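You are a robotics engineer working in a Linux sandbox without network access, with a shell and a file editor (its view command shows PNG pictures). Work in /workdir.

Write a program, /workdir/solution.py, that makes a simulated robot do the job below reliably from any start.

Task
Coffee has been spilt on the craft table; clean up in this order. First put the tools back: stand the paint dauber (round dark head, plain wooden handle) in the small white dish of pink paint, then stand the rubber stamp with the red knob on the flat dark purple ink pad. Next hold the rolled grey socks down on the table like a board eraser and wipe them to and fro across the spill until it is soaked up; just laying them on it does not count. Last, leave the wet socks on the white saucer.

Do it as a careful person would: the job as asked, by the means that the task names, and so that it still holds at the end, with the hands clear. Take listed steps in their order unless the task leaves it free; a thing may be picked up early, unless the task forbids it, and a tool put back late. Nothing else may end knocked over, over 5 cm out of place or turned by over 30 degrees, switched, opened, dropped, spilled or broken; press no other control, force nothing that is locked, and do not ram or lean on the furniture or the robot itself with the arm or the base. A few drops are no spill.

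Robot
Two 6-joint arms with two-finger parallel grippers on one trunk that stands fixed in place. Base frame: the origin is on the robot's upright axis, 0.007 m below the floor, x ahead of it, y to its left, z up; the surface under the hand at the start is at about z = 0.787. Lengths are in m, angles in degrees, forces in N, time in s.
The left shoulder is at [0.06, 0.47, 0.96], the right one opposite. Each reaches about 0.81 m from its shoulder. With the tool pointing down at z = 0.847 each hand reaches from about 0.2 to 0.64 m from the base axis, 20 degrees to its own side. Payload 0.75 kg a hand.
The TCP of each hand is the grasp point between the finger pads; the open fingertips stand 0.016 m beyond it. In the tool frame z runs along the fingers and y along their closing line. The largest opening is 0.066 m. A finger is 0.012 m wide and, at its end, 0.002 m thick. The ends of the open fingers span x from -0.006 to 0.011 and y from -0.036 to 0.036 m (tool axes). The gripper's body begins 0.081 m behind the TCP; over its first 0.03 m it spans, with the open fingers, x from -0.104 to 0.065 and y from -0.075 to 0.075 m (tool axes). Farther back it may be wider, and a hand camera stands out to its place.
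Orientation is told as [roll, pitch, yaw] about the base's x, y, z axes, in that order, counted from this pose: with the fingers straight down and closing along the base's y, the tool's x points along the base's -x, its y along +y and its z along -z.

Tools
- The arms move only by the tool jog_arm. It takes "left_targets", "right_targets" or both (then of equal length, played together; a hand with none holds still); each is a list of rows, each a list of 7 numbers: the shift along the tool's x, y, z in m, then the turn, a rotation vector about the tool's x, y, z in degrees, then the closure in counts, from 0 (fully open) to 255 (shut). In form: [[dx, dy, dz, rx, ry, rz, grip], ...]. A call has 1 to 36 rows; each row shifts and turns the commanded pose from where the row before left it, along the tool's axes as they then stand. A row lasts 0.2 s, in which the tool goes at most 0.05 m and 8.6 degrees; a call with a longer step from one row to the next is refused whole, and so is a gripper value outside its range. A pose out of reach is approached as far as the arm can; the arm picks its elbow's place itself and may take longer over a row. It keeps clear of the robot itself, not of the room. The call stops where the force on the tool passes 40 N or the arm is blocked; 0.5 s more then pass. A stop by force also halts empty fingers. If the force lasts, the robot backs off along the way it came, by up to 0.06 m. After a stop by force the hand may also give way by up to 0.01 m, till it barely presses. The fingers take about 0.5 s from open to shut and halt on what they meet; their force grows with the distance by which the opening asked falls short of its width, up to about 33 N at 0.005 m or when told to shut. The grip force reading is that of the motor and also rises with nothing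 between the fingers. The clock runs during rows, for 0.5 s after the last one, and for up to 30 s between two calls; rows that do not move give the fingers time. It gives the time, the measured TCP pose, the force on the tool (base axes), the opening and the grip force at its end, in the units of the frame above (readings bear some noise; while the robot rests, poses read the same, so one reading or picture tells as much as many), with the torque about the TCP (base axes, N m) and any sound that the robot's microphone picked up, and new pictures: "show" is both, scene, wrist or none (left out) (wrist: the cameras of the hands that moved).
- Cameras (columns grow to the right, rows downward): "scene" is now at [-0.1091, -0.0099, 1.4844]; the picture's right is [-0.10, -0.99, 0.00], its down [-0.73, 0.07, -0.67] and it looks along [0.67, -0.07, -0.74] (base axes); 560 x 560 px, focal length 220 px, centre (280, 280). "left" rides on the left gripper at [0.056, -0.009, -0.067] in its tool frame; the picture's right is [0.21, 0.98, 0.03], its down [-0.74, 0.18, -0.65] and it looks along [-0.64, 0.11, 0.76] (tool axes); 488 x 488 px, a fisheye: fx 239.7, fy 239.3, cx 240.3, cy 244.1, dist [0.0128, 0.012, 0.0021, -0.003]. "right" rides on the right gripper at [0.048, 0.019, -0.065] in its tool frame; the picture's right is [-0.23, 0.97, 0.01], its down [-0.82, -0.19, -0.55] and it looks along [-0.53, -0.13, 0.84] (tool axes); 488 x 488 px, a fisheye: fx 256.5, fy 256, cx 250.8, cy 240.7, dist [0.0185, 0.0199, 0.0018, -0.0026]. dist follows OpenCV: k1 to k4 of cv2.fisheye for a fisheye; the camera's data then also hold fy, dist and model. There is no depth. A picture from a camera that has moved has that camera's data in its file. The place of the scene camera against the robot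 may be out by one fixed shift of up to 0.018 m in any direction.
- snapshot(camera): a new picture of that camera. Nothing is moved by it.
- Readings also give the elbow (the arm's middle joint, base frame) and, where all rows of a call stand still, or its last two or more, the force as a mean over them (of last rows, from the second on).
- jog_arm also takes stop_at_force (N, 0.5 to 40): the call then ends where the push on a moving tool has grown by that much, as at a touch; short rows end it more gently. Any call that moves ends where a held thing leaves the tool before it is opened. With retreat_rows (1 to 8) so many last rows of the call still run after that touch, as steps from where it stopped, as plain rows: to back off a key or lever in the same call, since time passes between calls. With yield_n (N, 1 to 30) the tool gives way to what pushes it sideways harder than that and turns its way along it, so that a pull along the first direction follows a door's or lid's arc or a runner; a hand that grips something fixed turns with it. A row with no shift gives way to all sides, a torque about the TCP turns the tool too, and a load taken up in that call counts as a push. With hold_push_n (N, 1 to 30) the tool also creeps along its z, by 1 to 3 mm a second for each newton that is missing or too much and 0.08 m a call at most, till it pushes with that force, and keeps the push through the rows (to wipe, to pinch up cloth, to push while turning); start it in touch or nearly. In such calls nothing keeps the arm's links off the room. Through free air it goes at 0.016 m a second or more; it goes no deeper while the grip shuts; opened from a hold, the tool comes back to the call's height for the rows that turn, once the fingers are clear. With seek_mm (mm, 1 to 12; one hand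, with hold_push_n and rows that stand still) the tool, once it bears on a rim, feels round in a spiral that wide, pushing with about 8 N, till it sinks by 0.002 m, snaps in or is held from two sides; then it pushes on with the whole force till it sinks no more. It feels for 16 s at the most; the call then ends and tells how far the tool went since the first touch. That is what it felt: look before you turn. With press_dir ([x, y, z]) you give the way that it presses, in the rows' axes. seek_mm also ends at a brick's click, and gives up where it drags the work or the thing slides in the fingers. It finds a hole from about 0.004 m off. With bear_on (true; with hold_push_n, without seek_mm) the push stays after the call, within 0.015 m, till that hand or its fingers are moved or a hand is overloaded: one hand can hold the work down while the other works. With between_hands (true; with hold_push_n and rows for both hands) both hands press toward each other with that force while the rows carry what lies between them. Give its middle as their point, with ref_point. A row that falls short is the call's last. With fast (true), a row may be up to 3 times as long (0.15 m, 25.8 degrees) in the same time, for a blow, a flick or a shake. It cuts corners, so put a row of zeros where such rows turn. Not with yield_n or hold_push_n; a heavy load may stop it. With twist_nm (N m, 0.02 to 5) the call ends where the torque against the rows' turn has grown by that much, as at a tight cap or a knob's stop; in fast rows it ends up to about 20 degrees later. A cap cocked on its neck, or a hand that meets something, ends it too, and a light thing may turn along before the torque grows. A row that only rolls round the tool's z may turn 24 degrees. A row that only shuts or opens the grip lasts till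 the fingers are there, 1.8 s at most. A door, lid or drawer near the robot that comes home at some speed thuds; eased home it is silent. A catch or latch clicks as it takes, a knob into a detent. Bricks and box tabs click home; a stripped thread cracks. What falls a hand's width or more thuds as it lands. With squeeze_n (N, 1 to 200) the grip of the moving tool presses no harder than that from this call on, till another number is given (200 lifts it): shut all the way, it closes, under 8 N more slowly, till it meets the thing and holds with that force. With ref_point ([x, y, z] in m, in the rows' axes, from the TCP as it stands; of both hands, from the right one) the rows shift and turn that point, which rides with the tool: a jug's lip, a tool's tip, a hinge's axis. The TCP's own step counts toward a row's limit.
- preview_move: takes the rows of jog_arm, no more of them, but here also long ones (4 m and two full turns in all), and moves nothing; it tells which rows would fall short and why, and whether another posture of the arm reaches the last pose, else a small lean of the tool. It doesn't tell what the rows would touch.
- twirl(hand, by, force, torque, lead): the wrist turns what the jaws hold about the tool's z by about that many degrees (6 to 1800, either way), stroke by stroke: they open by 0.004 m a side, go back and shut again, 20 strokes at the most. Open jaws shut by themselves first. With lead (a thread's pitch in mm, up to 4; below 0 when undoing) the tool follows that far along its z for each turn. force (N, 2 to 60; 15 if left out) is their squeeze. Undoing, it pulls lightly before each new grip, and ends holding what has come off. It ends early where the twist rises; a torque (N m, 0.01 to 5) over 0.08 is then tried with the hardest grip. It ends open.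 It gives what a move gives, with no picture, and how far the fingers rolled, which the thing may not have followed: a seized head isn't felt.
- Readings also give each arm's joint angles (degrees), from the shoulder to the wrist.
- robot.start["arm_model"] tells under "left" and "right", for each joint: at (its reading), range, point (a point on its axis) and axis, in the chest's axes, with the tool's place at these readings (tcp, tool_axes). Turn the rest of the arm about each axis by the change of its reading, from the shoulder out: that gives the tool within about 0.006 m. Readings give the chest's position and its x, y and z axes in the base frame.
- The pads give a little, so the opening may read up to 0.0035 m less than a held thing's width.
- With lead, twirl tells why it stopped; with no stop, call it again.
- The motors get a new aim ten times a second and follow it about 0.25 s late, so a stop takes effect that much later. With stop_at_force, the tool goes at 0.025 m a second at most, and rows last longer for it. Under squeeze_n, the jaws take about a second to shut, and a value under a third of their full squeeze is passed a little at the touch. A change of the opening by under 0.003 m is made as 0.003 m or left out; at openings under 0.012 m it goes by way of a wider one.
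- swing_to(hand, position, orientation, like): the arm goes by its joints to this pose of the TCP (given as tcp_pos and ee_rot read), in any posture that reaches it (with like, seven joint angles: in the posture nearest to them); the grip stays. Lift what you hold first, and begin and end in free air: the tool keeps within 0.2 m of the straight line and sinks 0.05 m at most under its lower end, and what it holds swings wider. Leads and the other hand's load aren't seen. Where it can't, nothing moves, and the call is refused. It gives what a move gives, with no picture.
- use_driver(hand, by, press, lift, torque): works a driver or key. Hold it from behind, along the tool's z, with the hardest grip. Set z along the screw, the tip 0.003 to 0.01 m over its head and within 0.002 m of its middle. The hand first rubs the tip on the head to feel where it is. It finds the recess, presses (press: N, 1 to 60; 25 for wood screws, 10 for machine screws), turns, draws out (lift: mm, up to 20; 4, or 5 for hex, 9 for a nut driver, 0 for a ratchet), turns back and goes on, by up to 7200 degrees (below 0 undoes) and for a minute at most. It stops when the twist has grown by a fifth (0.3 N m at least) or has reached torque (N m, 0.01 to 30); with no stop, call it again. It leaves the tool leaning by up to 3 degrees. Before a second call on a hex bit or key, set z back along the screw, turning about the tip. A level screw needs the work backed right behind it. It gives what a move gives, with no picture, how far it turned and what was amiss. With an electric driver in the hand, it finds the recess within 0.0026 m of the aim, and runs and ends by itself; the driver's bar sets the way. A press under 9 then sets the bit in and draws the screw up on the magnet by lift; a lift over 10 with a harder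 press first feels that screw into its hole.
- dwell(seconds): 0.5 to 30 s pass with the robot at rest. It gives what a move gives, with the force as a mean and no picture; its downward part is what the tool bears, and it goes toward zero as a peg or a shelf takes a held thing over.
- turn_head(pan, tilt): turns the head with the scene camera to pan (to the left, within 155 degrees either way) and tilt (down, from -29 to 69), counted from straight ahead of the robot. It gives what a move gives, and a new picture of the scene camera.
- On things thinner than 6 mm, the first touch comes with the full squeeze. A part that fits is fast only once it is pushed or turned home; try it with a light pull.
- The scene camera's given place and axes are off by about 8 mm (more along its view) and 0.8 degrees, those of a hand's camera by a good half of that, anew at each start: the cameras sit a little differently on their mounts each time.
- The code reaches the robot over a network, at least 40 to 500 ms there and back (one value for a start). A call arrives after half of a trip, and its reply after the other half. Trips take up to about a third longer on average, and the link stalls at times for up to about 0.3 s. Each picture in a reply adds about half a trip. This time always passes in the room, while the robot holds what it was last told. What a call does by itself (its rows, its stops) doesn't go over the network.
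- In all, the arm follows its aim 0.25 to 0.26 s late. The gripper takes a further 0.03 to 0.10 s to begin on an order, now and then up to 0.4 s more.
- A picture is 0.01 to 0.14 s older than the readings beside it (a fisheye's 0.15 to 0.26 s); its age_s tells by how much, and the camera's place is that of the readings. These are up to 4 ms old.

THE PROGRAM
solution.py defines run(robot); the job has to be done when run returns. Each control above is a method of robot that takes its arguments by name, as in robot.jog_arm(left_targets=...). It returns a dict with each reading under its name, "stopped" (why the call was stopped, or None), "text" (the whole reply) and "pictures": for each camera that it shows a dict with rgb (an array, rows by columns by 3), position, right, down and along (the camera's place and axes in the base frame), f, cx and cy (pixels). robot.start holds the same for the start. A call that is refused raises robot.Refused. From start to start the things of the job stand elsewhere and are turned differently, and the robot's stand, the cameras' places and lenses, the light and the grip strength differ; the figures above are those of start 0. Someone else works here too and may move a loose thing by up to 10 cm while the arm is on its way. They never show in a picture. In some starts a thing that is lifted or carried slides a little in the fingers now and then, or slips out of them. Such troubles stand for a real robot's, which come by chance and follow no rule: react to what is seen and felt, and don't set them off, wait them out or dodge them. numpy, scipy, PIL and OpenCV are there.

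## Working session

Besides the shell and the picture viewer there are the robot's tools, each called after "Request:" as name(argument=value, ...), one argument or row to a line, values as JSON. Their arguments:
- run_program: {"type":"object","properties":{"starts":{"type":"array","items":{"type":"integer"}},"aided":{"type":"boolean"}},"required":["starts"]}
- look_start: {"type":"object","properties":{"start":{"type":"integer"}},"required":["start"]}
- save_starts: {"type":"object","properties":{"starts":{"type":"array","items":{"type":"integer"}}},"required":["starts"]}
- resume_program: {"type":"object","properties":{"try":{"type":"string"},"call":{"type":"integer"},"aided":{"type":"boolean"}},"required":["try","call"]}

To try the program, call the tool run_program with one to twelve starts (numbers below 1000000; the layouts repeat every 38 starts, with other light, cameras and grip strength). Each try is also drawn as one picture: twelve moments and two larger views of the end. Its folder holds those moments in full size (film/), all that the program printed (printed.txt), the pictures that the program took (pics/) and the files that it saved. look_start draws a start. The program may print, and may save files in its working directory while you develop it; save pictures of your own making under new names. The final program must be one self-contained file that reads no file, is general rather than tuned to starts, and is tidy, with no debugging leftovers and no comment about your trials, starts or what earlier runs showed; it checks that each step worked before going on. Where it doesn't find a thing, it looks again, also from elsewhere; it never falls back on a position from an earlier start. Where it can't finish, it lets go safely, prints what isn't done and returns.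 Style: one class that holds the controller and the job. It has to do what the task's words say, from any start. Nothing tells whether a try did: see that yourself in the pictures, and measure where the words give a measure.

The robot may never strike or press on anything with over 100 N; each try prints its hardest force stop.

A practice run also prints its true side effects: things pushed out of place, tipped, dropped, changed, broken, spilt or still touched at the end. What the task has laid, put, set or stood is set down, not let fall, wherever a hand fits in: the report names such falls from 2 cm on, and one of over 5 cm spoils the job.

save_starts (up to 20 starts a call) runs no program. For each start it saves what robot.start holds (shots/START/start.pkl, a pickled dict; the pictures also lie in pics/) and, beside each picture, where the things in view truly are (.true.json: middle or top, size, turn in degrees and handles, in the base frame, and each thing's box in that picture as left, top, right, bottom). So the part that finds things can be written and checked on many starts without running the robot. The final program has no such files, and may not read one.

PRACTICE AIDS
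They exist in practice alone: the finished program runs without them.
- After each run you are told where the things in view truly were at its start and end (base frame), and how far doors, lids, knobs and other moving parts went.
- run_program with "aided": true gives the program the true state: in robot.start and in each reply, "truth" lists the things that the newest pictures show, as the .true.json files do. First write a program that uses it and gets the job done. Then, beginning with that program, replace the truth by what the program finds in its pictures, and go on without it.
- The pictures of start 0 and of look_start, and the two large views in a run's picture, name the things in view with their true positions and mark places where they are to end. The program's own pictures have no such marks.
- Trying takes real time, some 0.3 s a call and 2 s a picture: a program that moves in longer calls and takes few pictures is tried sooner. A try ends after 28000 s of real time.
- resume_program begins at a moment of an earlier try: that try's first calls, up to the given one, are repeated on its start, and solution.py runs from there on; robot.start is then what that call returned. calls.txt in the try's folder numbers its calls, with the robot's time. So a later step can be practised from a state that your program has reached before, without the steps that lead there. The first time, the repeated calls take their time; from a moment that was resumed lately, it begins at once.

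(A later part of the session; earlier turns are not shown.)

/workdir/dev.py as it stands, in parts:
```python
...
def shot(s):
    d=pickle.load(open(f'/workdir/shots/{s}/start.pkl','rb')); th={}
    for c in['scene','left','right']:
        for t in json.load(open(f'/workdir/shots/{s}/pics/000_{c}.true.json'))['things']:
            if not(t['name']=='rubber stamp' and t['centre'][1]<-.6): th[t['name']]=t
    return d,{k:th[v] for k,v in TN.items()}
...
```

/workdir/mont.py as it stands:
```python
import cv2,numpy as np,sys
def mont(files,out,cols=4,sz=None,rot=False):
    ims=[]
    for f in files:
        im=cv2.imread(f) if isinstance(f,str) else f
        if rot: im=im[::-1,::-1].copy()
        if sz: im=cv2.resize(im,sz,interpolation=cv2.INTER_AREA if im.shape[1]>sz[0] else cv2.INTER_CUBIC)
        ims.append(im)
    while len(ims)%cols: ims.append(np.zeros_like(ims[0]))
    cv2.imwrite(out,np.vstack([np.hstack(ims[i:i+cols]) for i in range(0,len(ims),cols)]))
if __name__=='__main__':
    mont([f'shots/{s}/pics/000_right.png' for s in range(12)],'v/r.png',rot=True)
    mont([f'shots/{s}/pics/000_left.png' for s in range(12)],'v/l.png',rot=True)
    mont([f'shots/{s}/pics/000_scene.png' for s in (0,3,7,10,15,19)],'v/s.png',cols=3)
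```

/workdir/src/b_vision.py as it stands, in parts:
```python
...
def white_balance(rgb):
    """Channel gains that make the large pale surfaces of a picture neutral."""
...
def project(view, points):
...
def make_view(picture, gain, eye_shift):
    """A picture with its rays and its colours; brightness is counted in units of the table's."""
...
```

View /workdir/v/a.png

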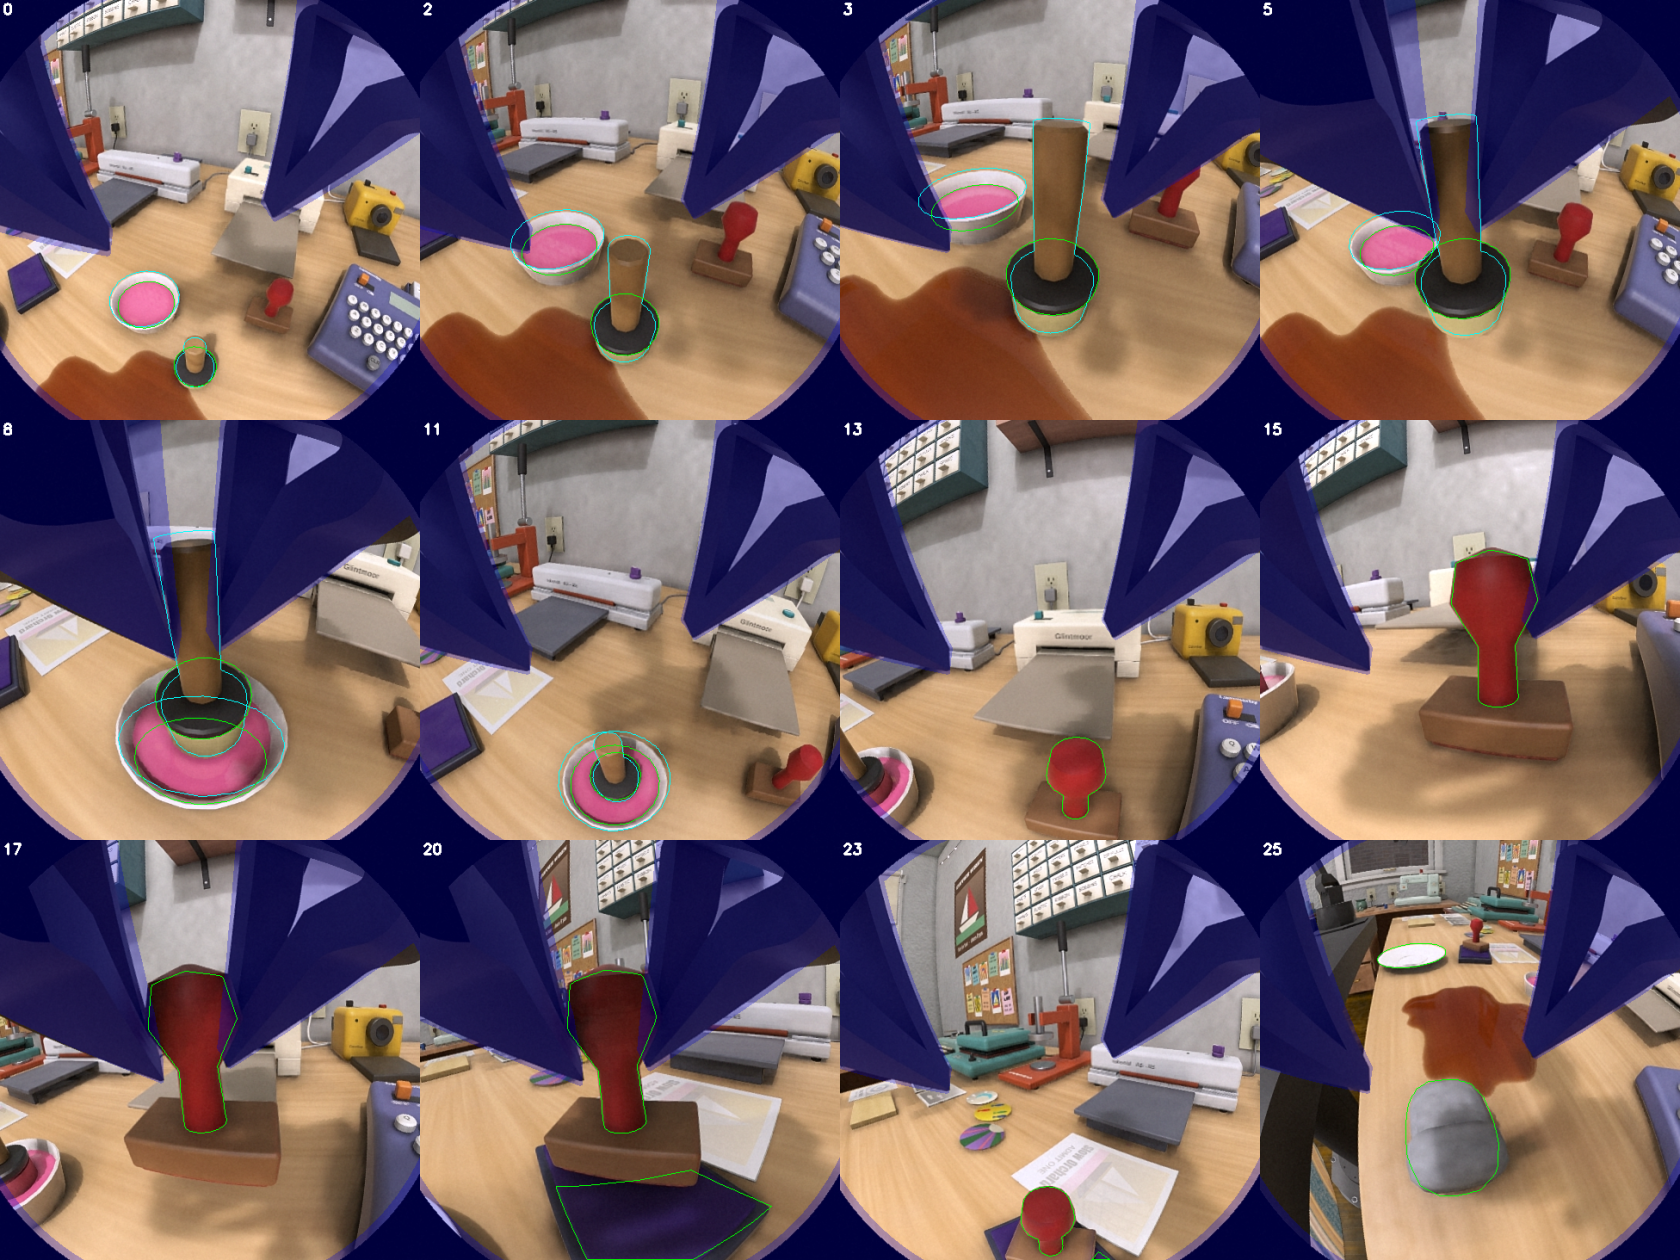

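```bash
cd /workdir && cat > t4.py <<'EOF'
from dev import *
ims=[]
for s in (12,14,18):
    d,th=shot(s)
    v=make_view(d['pictures']['scene'],white_balance(d['pictures']['scene']['rgb']),0)
    ims.append(v.rgb[190:370,90:470,::-1])
    u=project(v,np.array(th['socks']['centre'])).round().astype(int); print(s,u,th['socks']['centre'])
L=pickle.load(open('runs/003_start2/log.pkl','rb'))
S=[e for e in L if 'scene' in e['r']['pictures']]
im2=[np.asarray(e['r']['pictures']['scene']['rgb'])[240:350,150:382,::-1] for e in S[1:]]
mont([x for p in zip(ims,im2) for x in p],'v/a.png',cols=2,sz=(950,450))
print(json.dumps(d['arm_model']['right']))
print({k:v for k,v in d.items() if k not in('pictures','arm_model','text')})
EOF
python3 t4.py
```

```text
12 [391 217] [0.454, -0.46, 0.806]
14 [361 275] [0.241, -0.3, 0.804]
18 [348 217] [0.482, -0.43, 0.799]
{"at": [40.77, 8.25, 0.0, 80.77, 0.05, 91.87, 40.75], "range": [[-175.0, 175.0], [-104.0, 70.0], [0.0, 0.0], [2.0, 178.0], [-175.0, 175.0], [-105.0, 126.0], [-175.0, 175.0]], "point": [[0.06, -0.47, -0.048], [0.06, -0.47, 0.0], [0.06, -0.47, 0.0], [0.1372, -0.4034, 0.2884], [0.2886, -0.2728, 0.2918], [0.3644, -0.2075, 0.2935], [0.3631, -0.2085, 0.1888]], "axis": [[0.0, 0.0, 1.0], [-0.6531, 0.7573, 0.0], [0.0, 0.0, 0.0], [-0.6531, 0.7573, 0.0], [0.7572, 0.653, 0.0172], [-0.6531, 0.7573, 0.0009], [-0.0123, -0.0093, -0.9999]], "slides": [false, false, false, false, false, false, false], "tcp": [0.362, -0.2094, 0.0938], "tool_axes": [[-0.9999, 0.0005, 0.0115], [0.0004, 1.0, -0.0093], [-0.0115, -0.0093, -0.9999]]}
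{'stopped': None, 'time': 0.0, 'left_tcp_pos': [0.2845, 0.0571, 1.0672], 'left_ee_rot': [0.7, 0.4, 0.0], 'left_ft_force': [0.1, 1.1, -0.2], 'left_wrist_torque': [-0.01, 0.0, -0.02], 'left_opening': 0.0659, 'left_finger_force': 0.0, 'left_joint angles': [61.4, 24.5, 0.0, 54.2, 0.1, 102.1, 61.4], 'left_elbow': [0.1459, 0.313, 1.208], 'right_tcp_pos': [0.362, -0.2096, 1.0539], 'right_ee_rot': [-0.5, 0.7, 0.0], 'right_ft_force': [0.5, 0.5, 0.9], 'right_wrist_torque': [-0.02, 0.01, 0.04], 'right_opening': 0.0659, 'right_finger_force': 0.2, 'right_joint angles': [40.8, 8.2, 0.0, 80.8, 0.1, 91.9, 40.8], 'right_elbow': [0.1371, -0.4028, 1.2479], 'chest position': [0.0001, -0.0002, 0.96], 'chest axes': [[1.0, -0.0002, 0.0], [0.0002, 1.0, 0.0], [0.0, 0.0, 1.0]], 'head pan, tilt': [-12.1, 59.8]}
```

View /workdir/v/a.png

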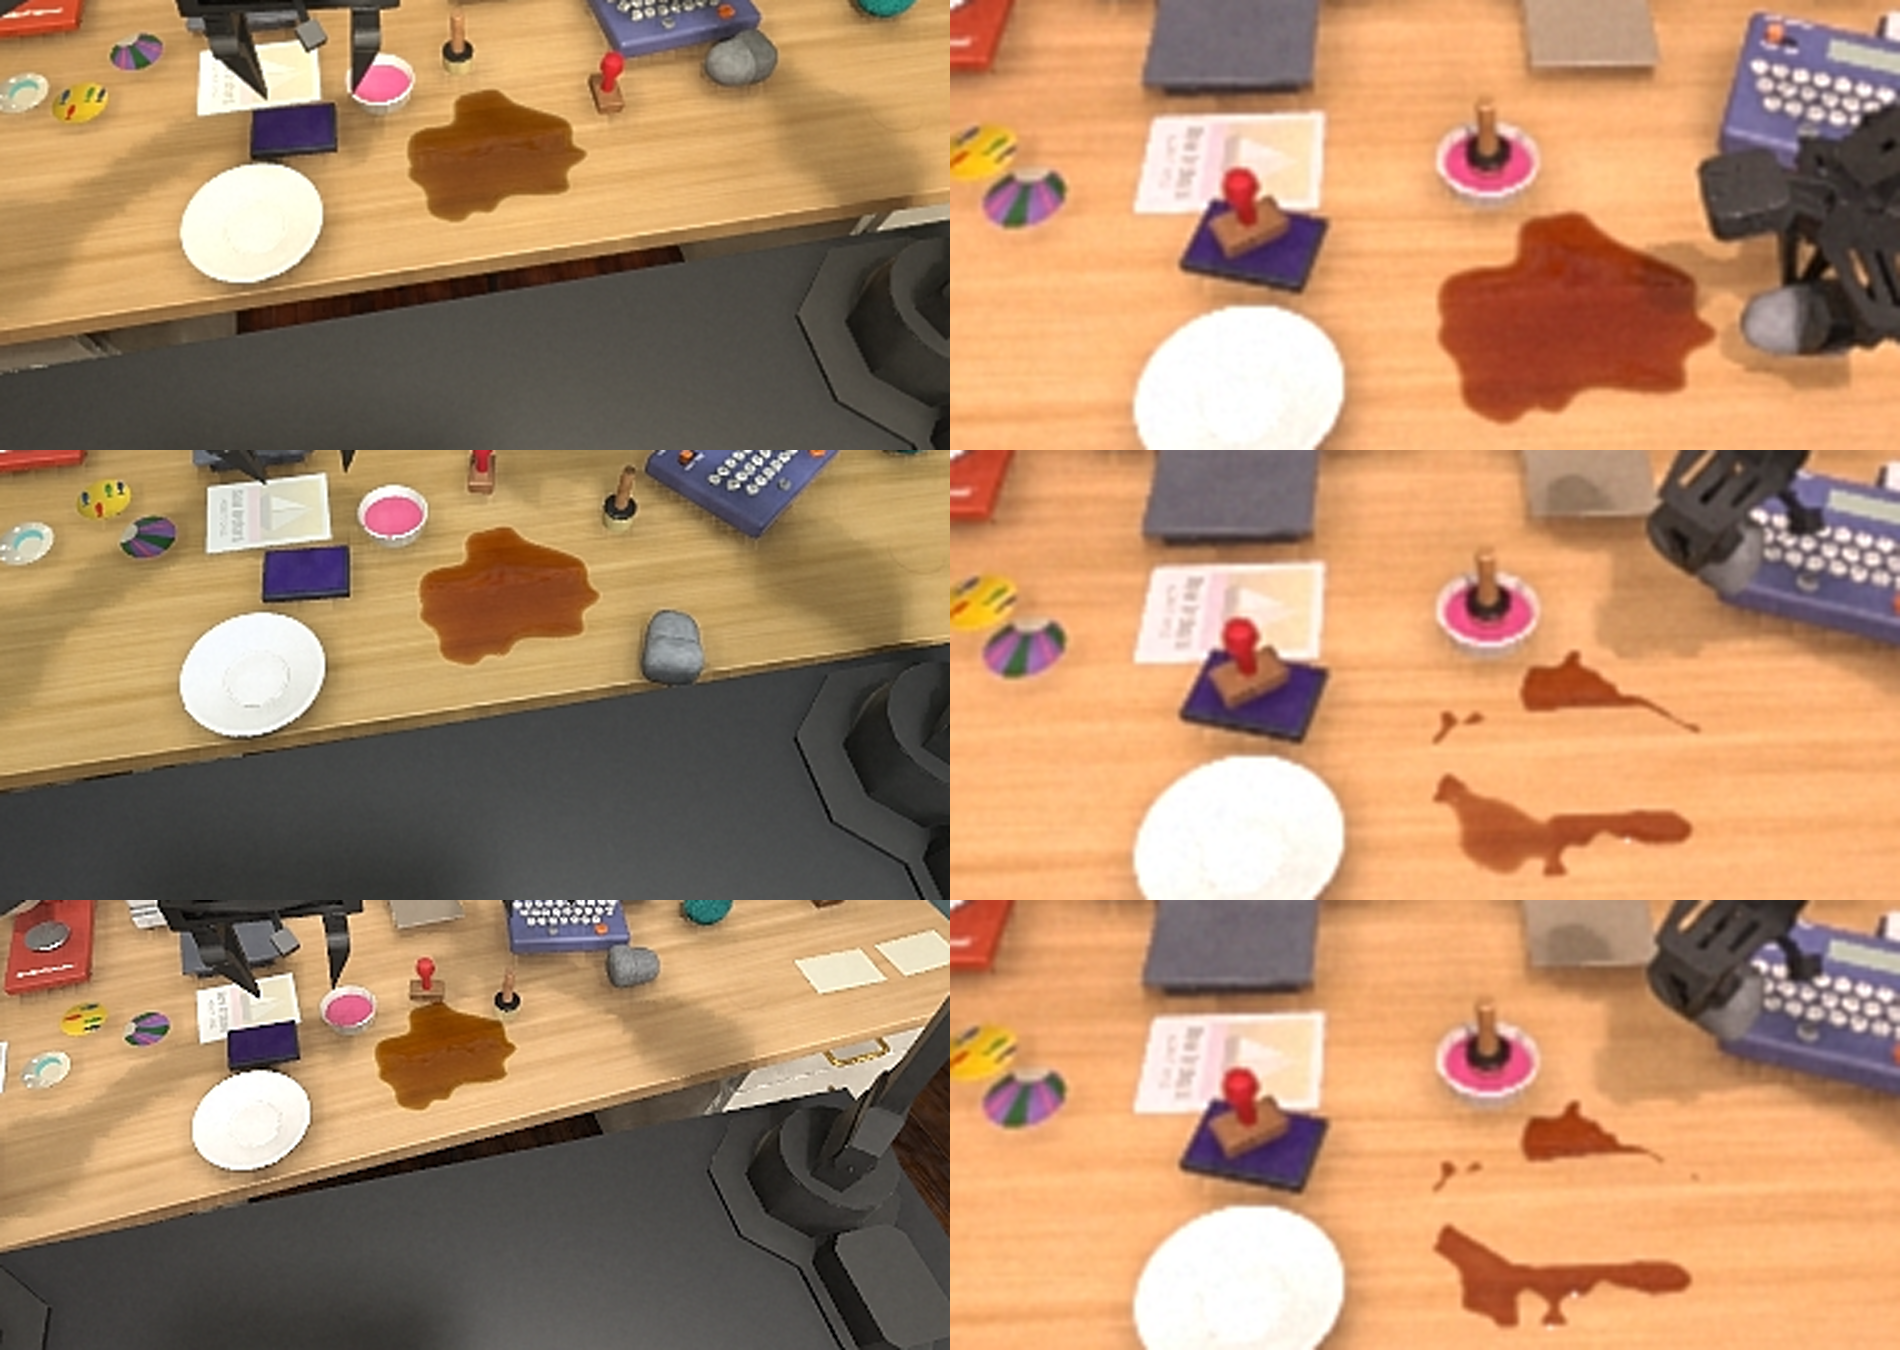

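```bash
cd /workdir && ls runs/003_start2/pics | head -12; ls runs/003_start2/pics | tail -8; head -5 runs/003_start2/calls.txt | cut -c1-200; df -h . | tail -1; cat > t5.py <<'EOF'
from dev import *
L=pickle.load(open('runs/003_start2/log.pkl','rb'))
P=[e for e in L if 'right' in e['r']['pictures']]
mont([np.asarray(e['r']['pictures']['right']['rgb'])[::-1,::-1,::-1] for e in (P[28],P[30],P[32],P[34],P[36],P[37])],'v/a.png',cols=3,sz=(400,400))
print(L[5]['truth']['paint dauber'])
for s in range(20):
    d,th=shot(s); print(s,' '.join(f"{n[:3]}({t['centre'][0]:.2f},{t['centre'][1]:.2f})" for n,t in th.items()),th['socks']['yaw'],d['left_tcp_pos'][2],d['right_tcp_pos'][2],d['head pan, tilt'])
EOF
python3 t5.py
```

```text
000_left.json
000_left.png
000_right.json
000_right.png
000_scene.json
000_scene.png
005_right.json
005_right.png
011_right.json
011_right.png
017_right.json
017_right.png
142_right.json
142_right.png
144_right.json
144_right.png
145_right.json
145_right.png
145_scene.json
145_scene.png
1 3.3 s jog_arm
2 6.0 s jog_arm
3 7.4 s jog_arm
4 7.6 s snapshot
5 9.5 s jog_arm
/dev/vda        252G  1.5G   80G   2% /
{'name': 'paint dauber', 'centre': [0.464, -0.143, 0.819], 'size': [0.04, 0.04, 0.085], 'yaw': 46.0, 'tilt': 0, 'foot_top_z': [0.777, 0.862]}
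0 dau(0.63,-0.07) sta(0.57,-0.15) soc(0.42,-0.18) dis(0.57,0.02) pad(0.52,0.17) sau(0.36,0.21) 110.0 0.9867 1.0702 [-5.8, 47.6]
1 dau(0.57,-0.00) sta(0.52,-0.06) soc(0.47,-0.19) dis(0.54,0.12) pad(0.49,0.23) sau(0.34,0.32) 97.0 1.0152 0.9881 [8.4, 48.9]
2 dau(0.46,-0.14) sta(0.56,-0.20) soc(0.30,-0.25) dis(0.51,-0.05) pad(0.44,0.13) sau(0.30,0.13) -2.0 1.0427 1.0762 [-3.4, 47.6]
3 dau(0.46,-0.05) sta(0.49,-0.19) soc(0.31,-0.48) dis(0.54,-0.05) pad(0.47,0.09) sau(0.32,0.07) 144.0 1.0325 1.0752 [-22.3, 53.9]
4 dau(0.44,-0.21) sta(0.53,-0.17) soc(0.30,-0.47) dis(0.49,-0.00) pad(0.42,0.14) sau(0.30,0.05) 62.0 1.0602 1.0998 [-23.7, 59.7]
5 dau(0.53,-0.34) sta(0.47,-0.23) soc(0.30,-0.28) dis(0.53,-0.07) pad(0.45,0.06) sau(0.34,0.17) 13.0 1.0623 1.0817 [-3.3, 57.2]
6 dau(0.58,-0.08) sta(0.51,-0.18) soc(0.40,-0.34) dis(0.55,0.01) pad(0.46,0.14) sau(0.33,0.23) 126.0 1.0093 1.0523 [-0.8, 47.4]
7 dau(0.53,-0.06) sta(0.49,0.01) soc(0.34,-0.34) dis(0.49,0.13) pad(0.43,0.26) sau(0.29,0.30) -148.0 1.0217 0.9637 [-2.0, 45.4]
8 dau(0.54,-0.09) sta(0.44,-0.23) soc(0.26,-0.30) dis(0.47,0.03) pad(0.47,0.15) sau(0.33,0.16) -157.0 1.0887 1.0934 [-6.2, 50.9]
9 dau(0.55,-0.04) sta(0.60,-0.10) soc(0.50,-0.36) dis(0.53,0.05) pad(0.48,0.18) sau(0.33,0.28) 7.0 1.0619 1.0325 [2.5, 49.8]
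10 dau(0.47,-0.33) sta(0.41,-0.41) soc(0.27,-0.66) dis(0.50,-0.22) pad(0.48,-0.08) sau(0.35,0.01) -114.0 1.036 1.0934 [-31.6, 51.7]
11 dau(0.48,-0.08) sta(0.54,-0.00) soc(0.43,-0.32) dis(0.55,0.10) pad(0.50,0.26) sau(0.35,0.23) 7.0 1.0416 0.9745 [-1.6, 49.0]
12 dau(0.53,-0.12) sta(0.44,-0.29) soc(0.45,-0.46) dis(0.50,-0.02) pad(0.46,0.09) sau(0.33,0.14) 11.0 1.0366 1.0916 [-9.2, 58.2]
13 dau(0.52,-0.24) sta(0.51,-0.17) soc(0.34,-0.37) dis(0.55,-0.05) pad(0.49,0.10) sau(0.35,0.06) -13.0 0.9925 1.0213 [-12.6, 59.3]
14 dau(0.44,-0.30) sta(0.54,-0.15) soc(0.24,-0.30) dis(0.48,-0.03) pad(0.42,0.08) sau(0.29,0.14) -108.0 1.0311 1.0575 [-10.0, 59.2]
15 dau(0.53,-0.08) sta(0.52,-0.26) soc(0.43,-0.30) dis(0.57,0.01) pad(0.38,0.07) sau(0.32,0.26) -121.0 1.0204 1.036 [7.8, 54.2]
16 dau(0.53,-0.03) sta(0.56,-0.18) soc(0.47,-0.20) dis(0.48,0.09) pad(0.47,0.21) sau(0.34,0.19) 157.0 1.0405 1.0649 [3.6, 51.0]
17 dau(0.54,-0.09) sta(0.55,-0.15) soc(0.34,-0.30) dis(0.59,0.07) pad(0.47,0.22) sau(0.34,0.18) -103.0 1.0682 1.0533 [-8.5, 44.7]
18 dau(0.45,-0.21) sta(0.51,-0.10) soc(0.48,-0.43) dis(0.49,0.03) pad(0.46,0.16) sau(0.32,0.17) 175.0 1.0672 1.0539 [-12.1, 59.8]
19 dau(0.55,-0.09) sta(0.54,-0.26) soc(0.50,-0.21) dis(0.58,0.03) pad(0.47,0.24) sau(0.38,0.09) -63.0 1.0513 1.0696 [-0.6, 41.0]
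```

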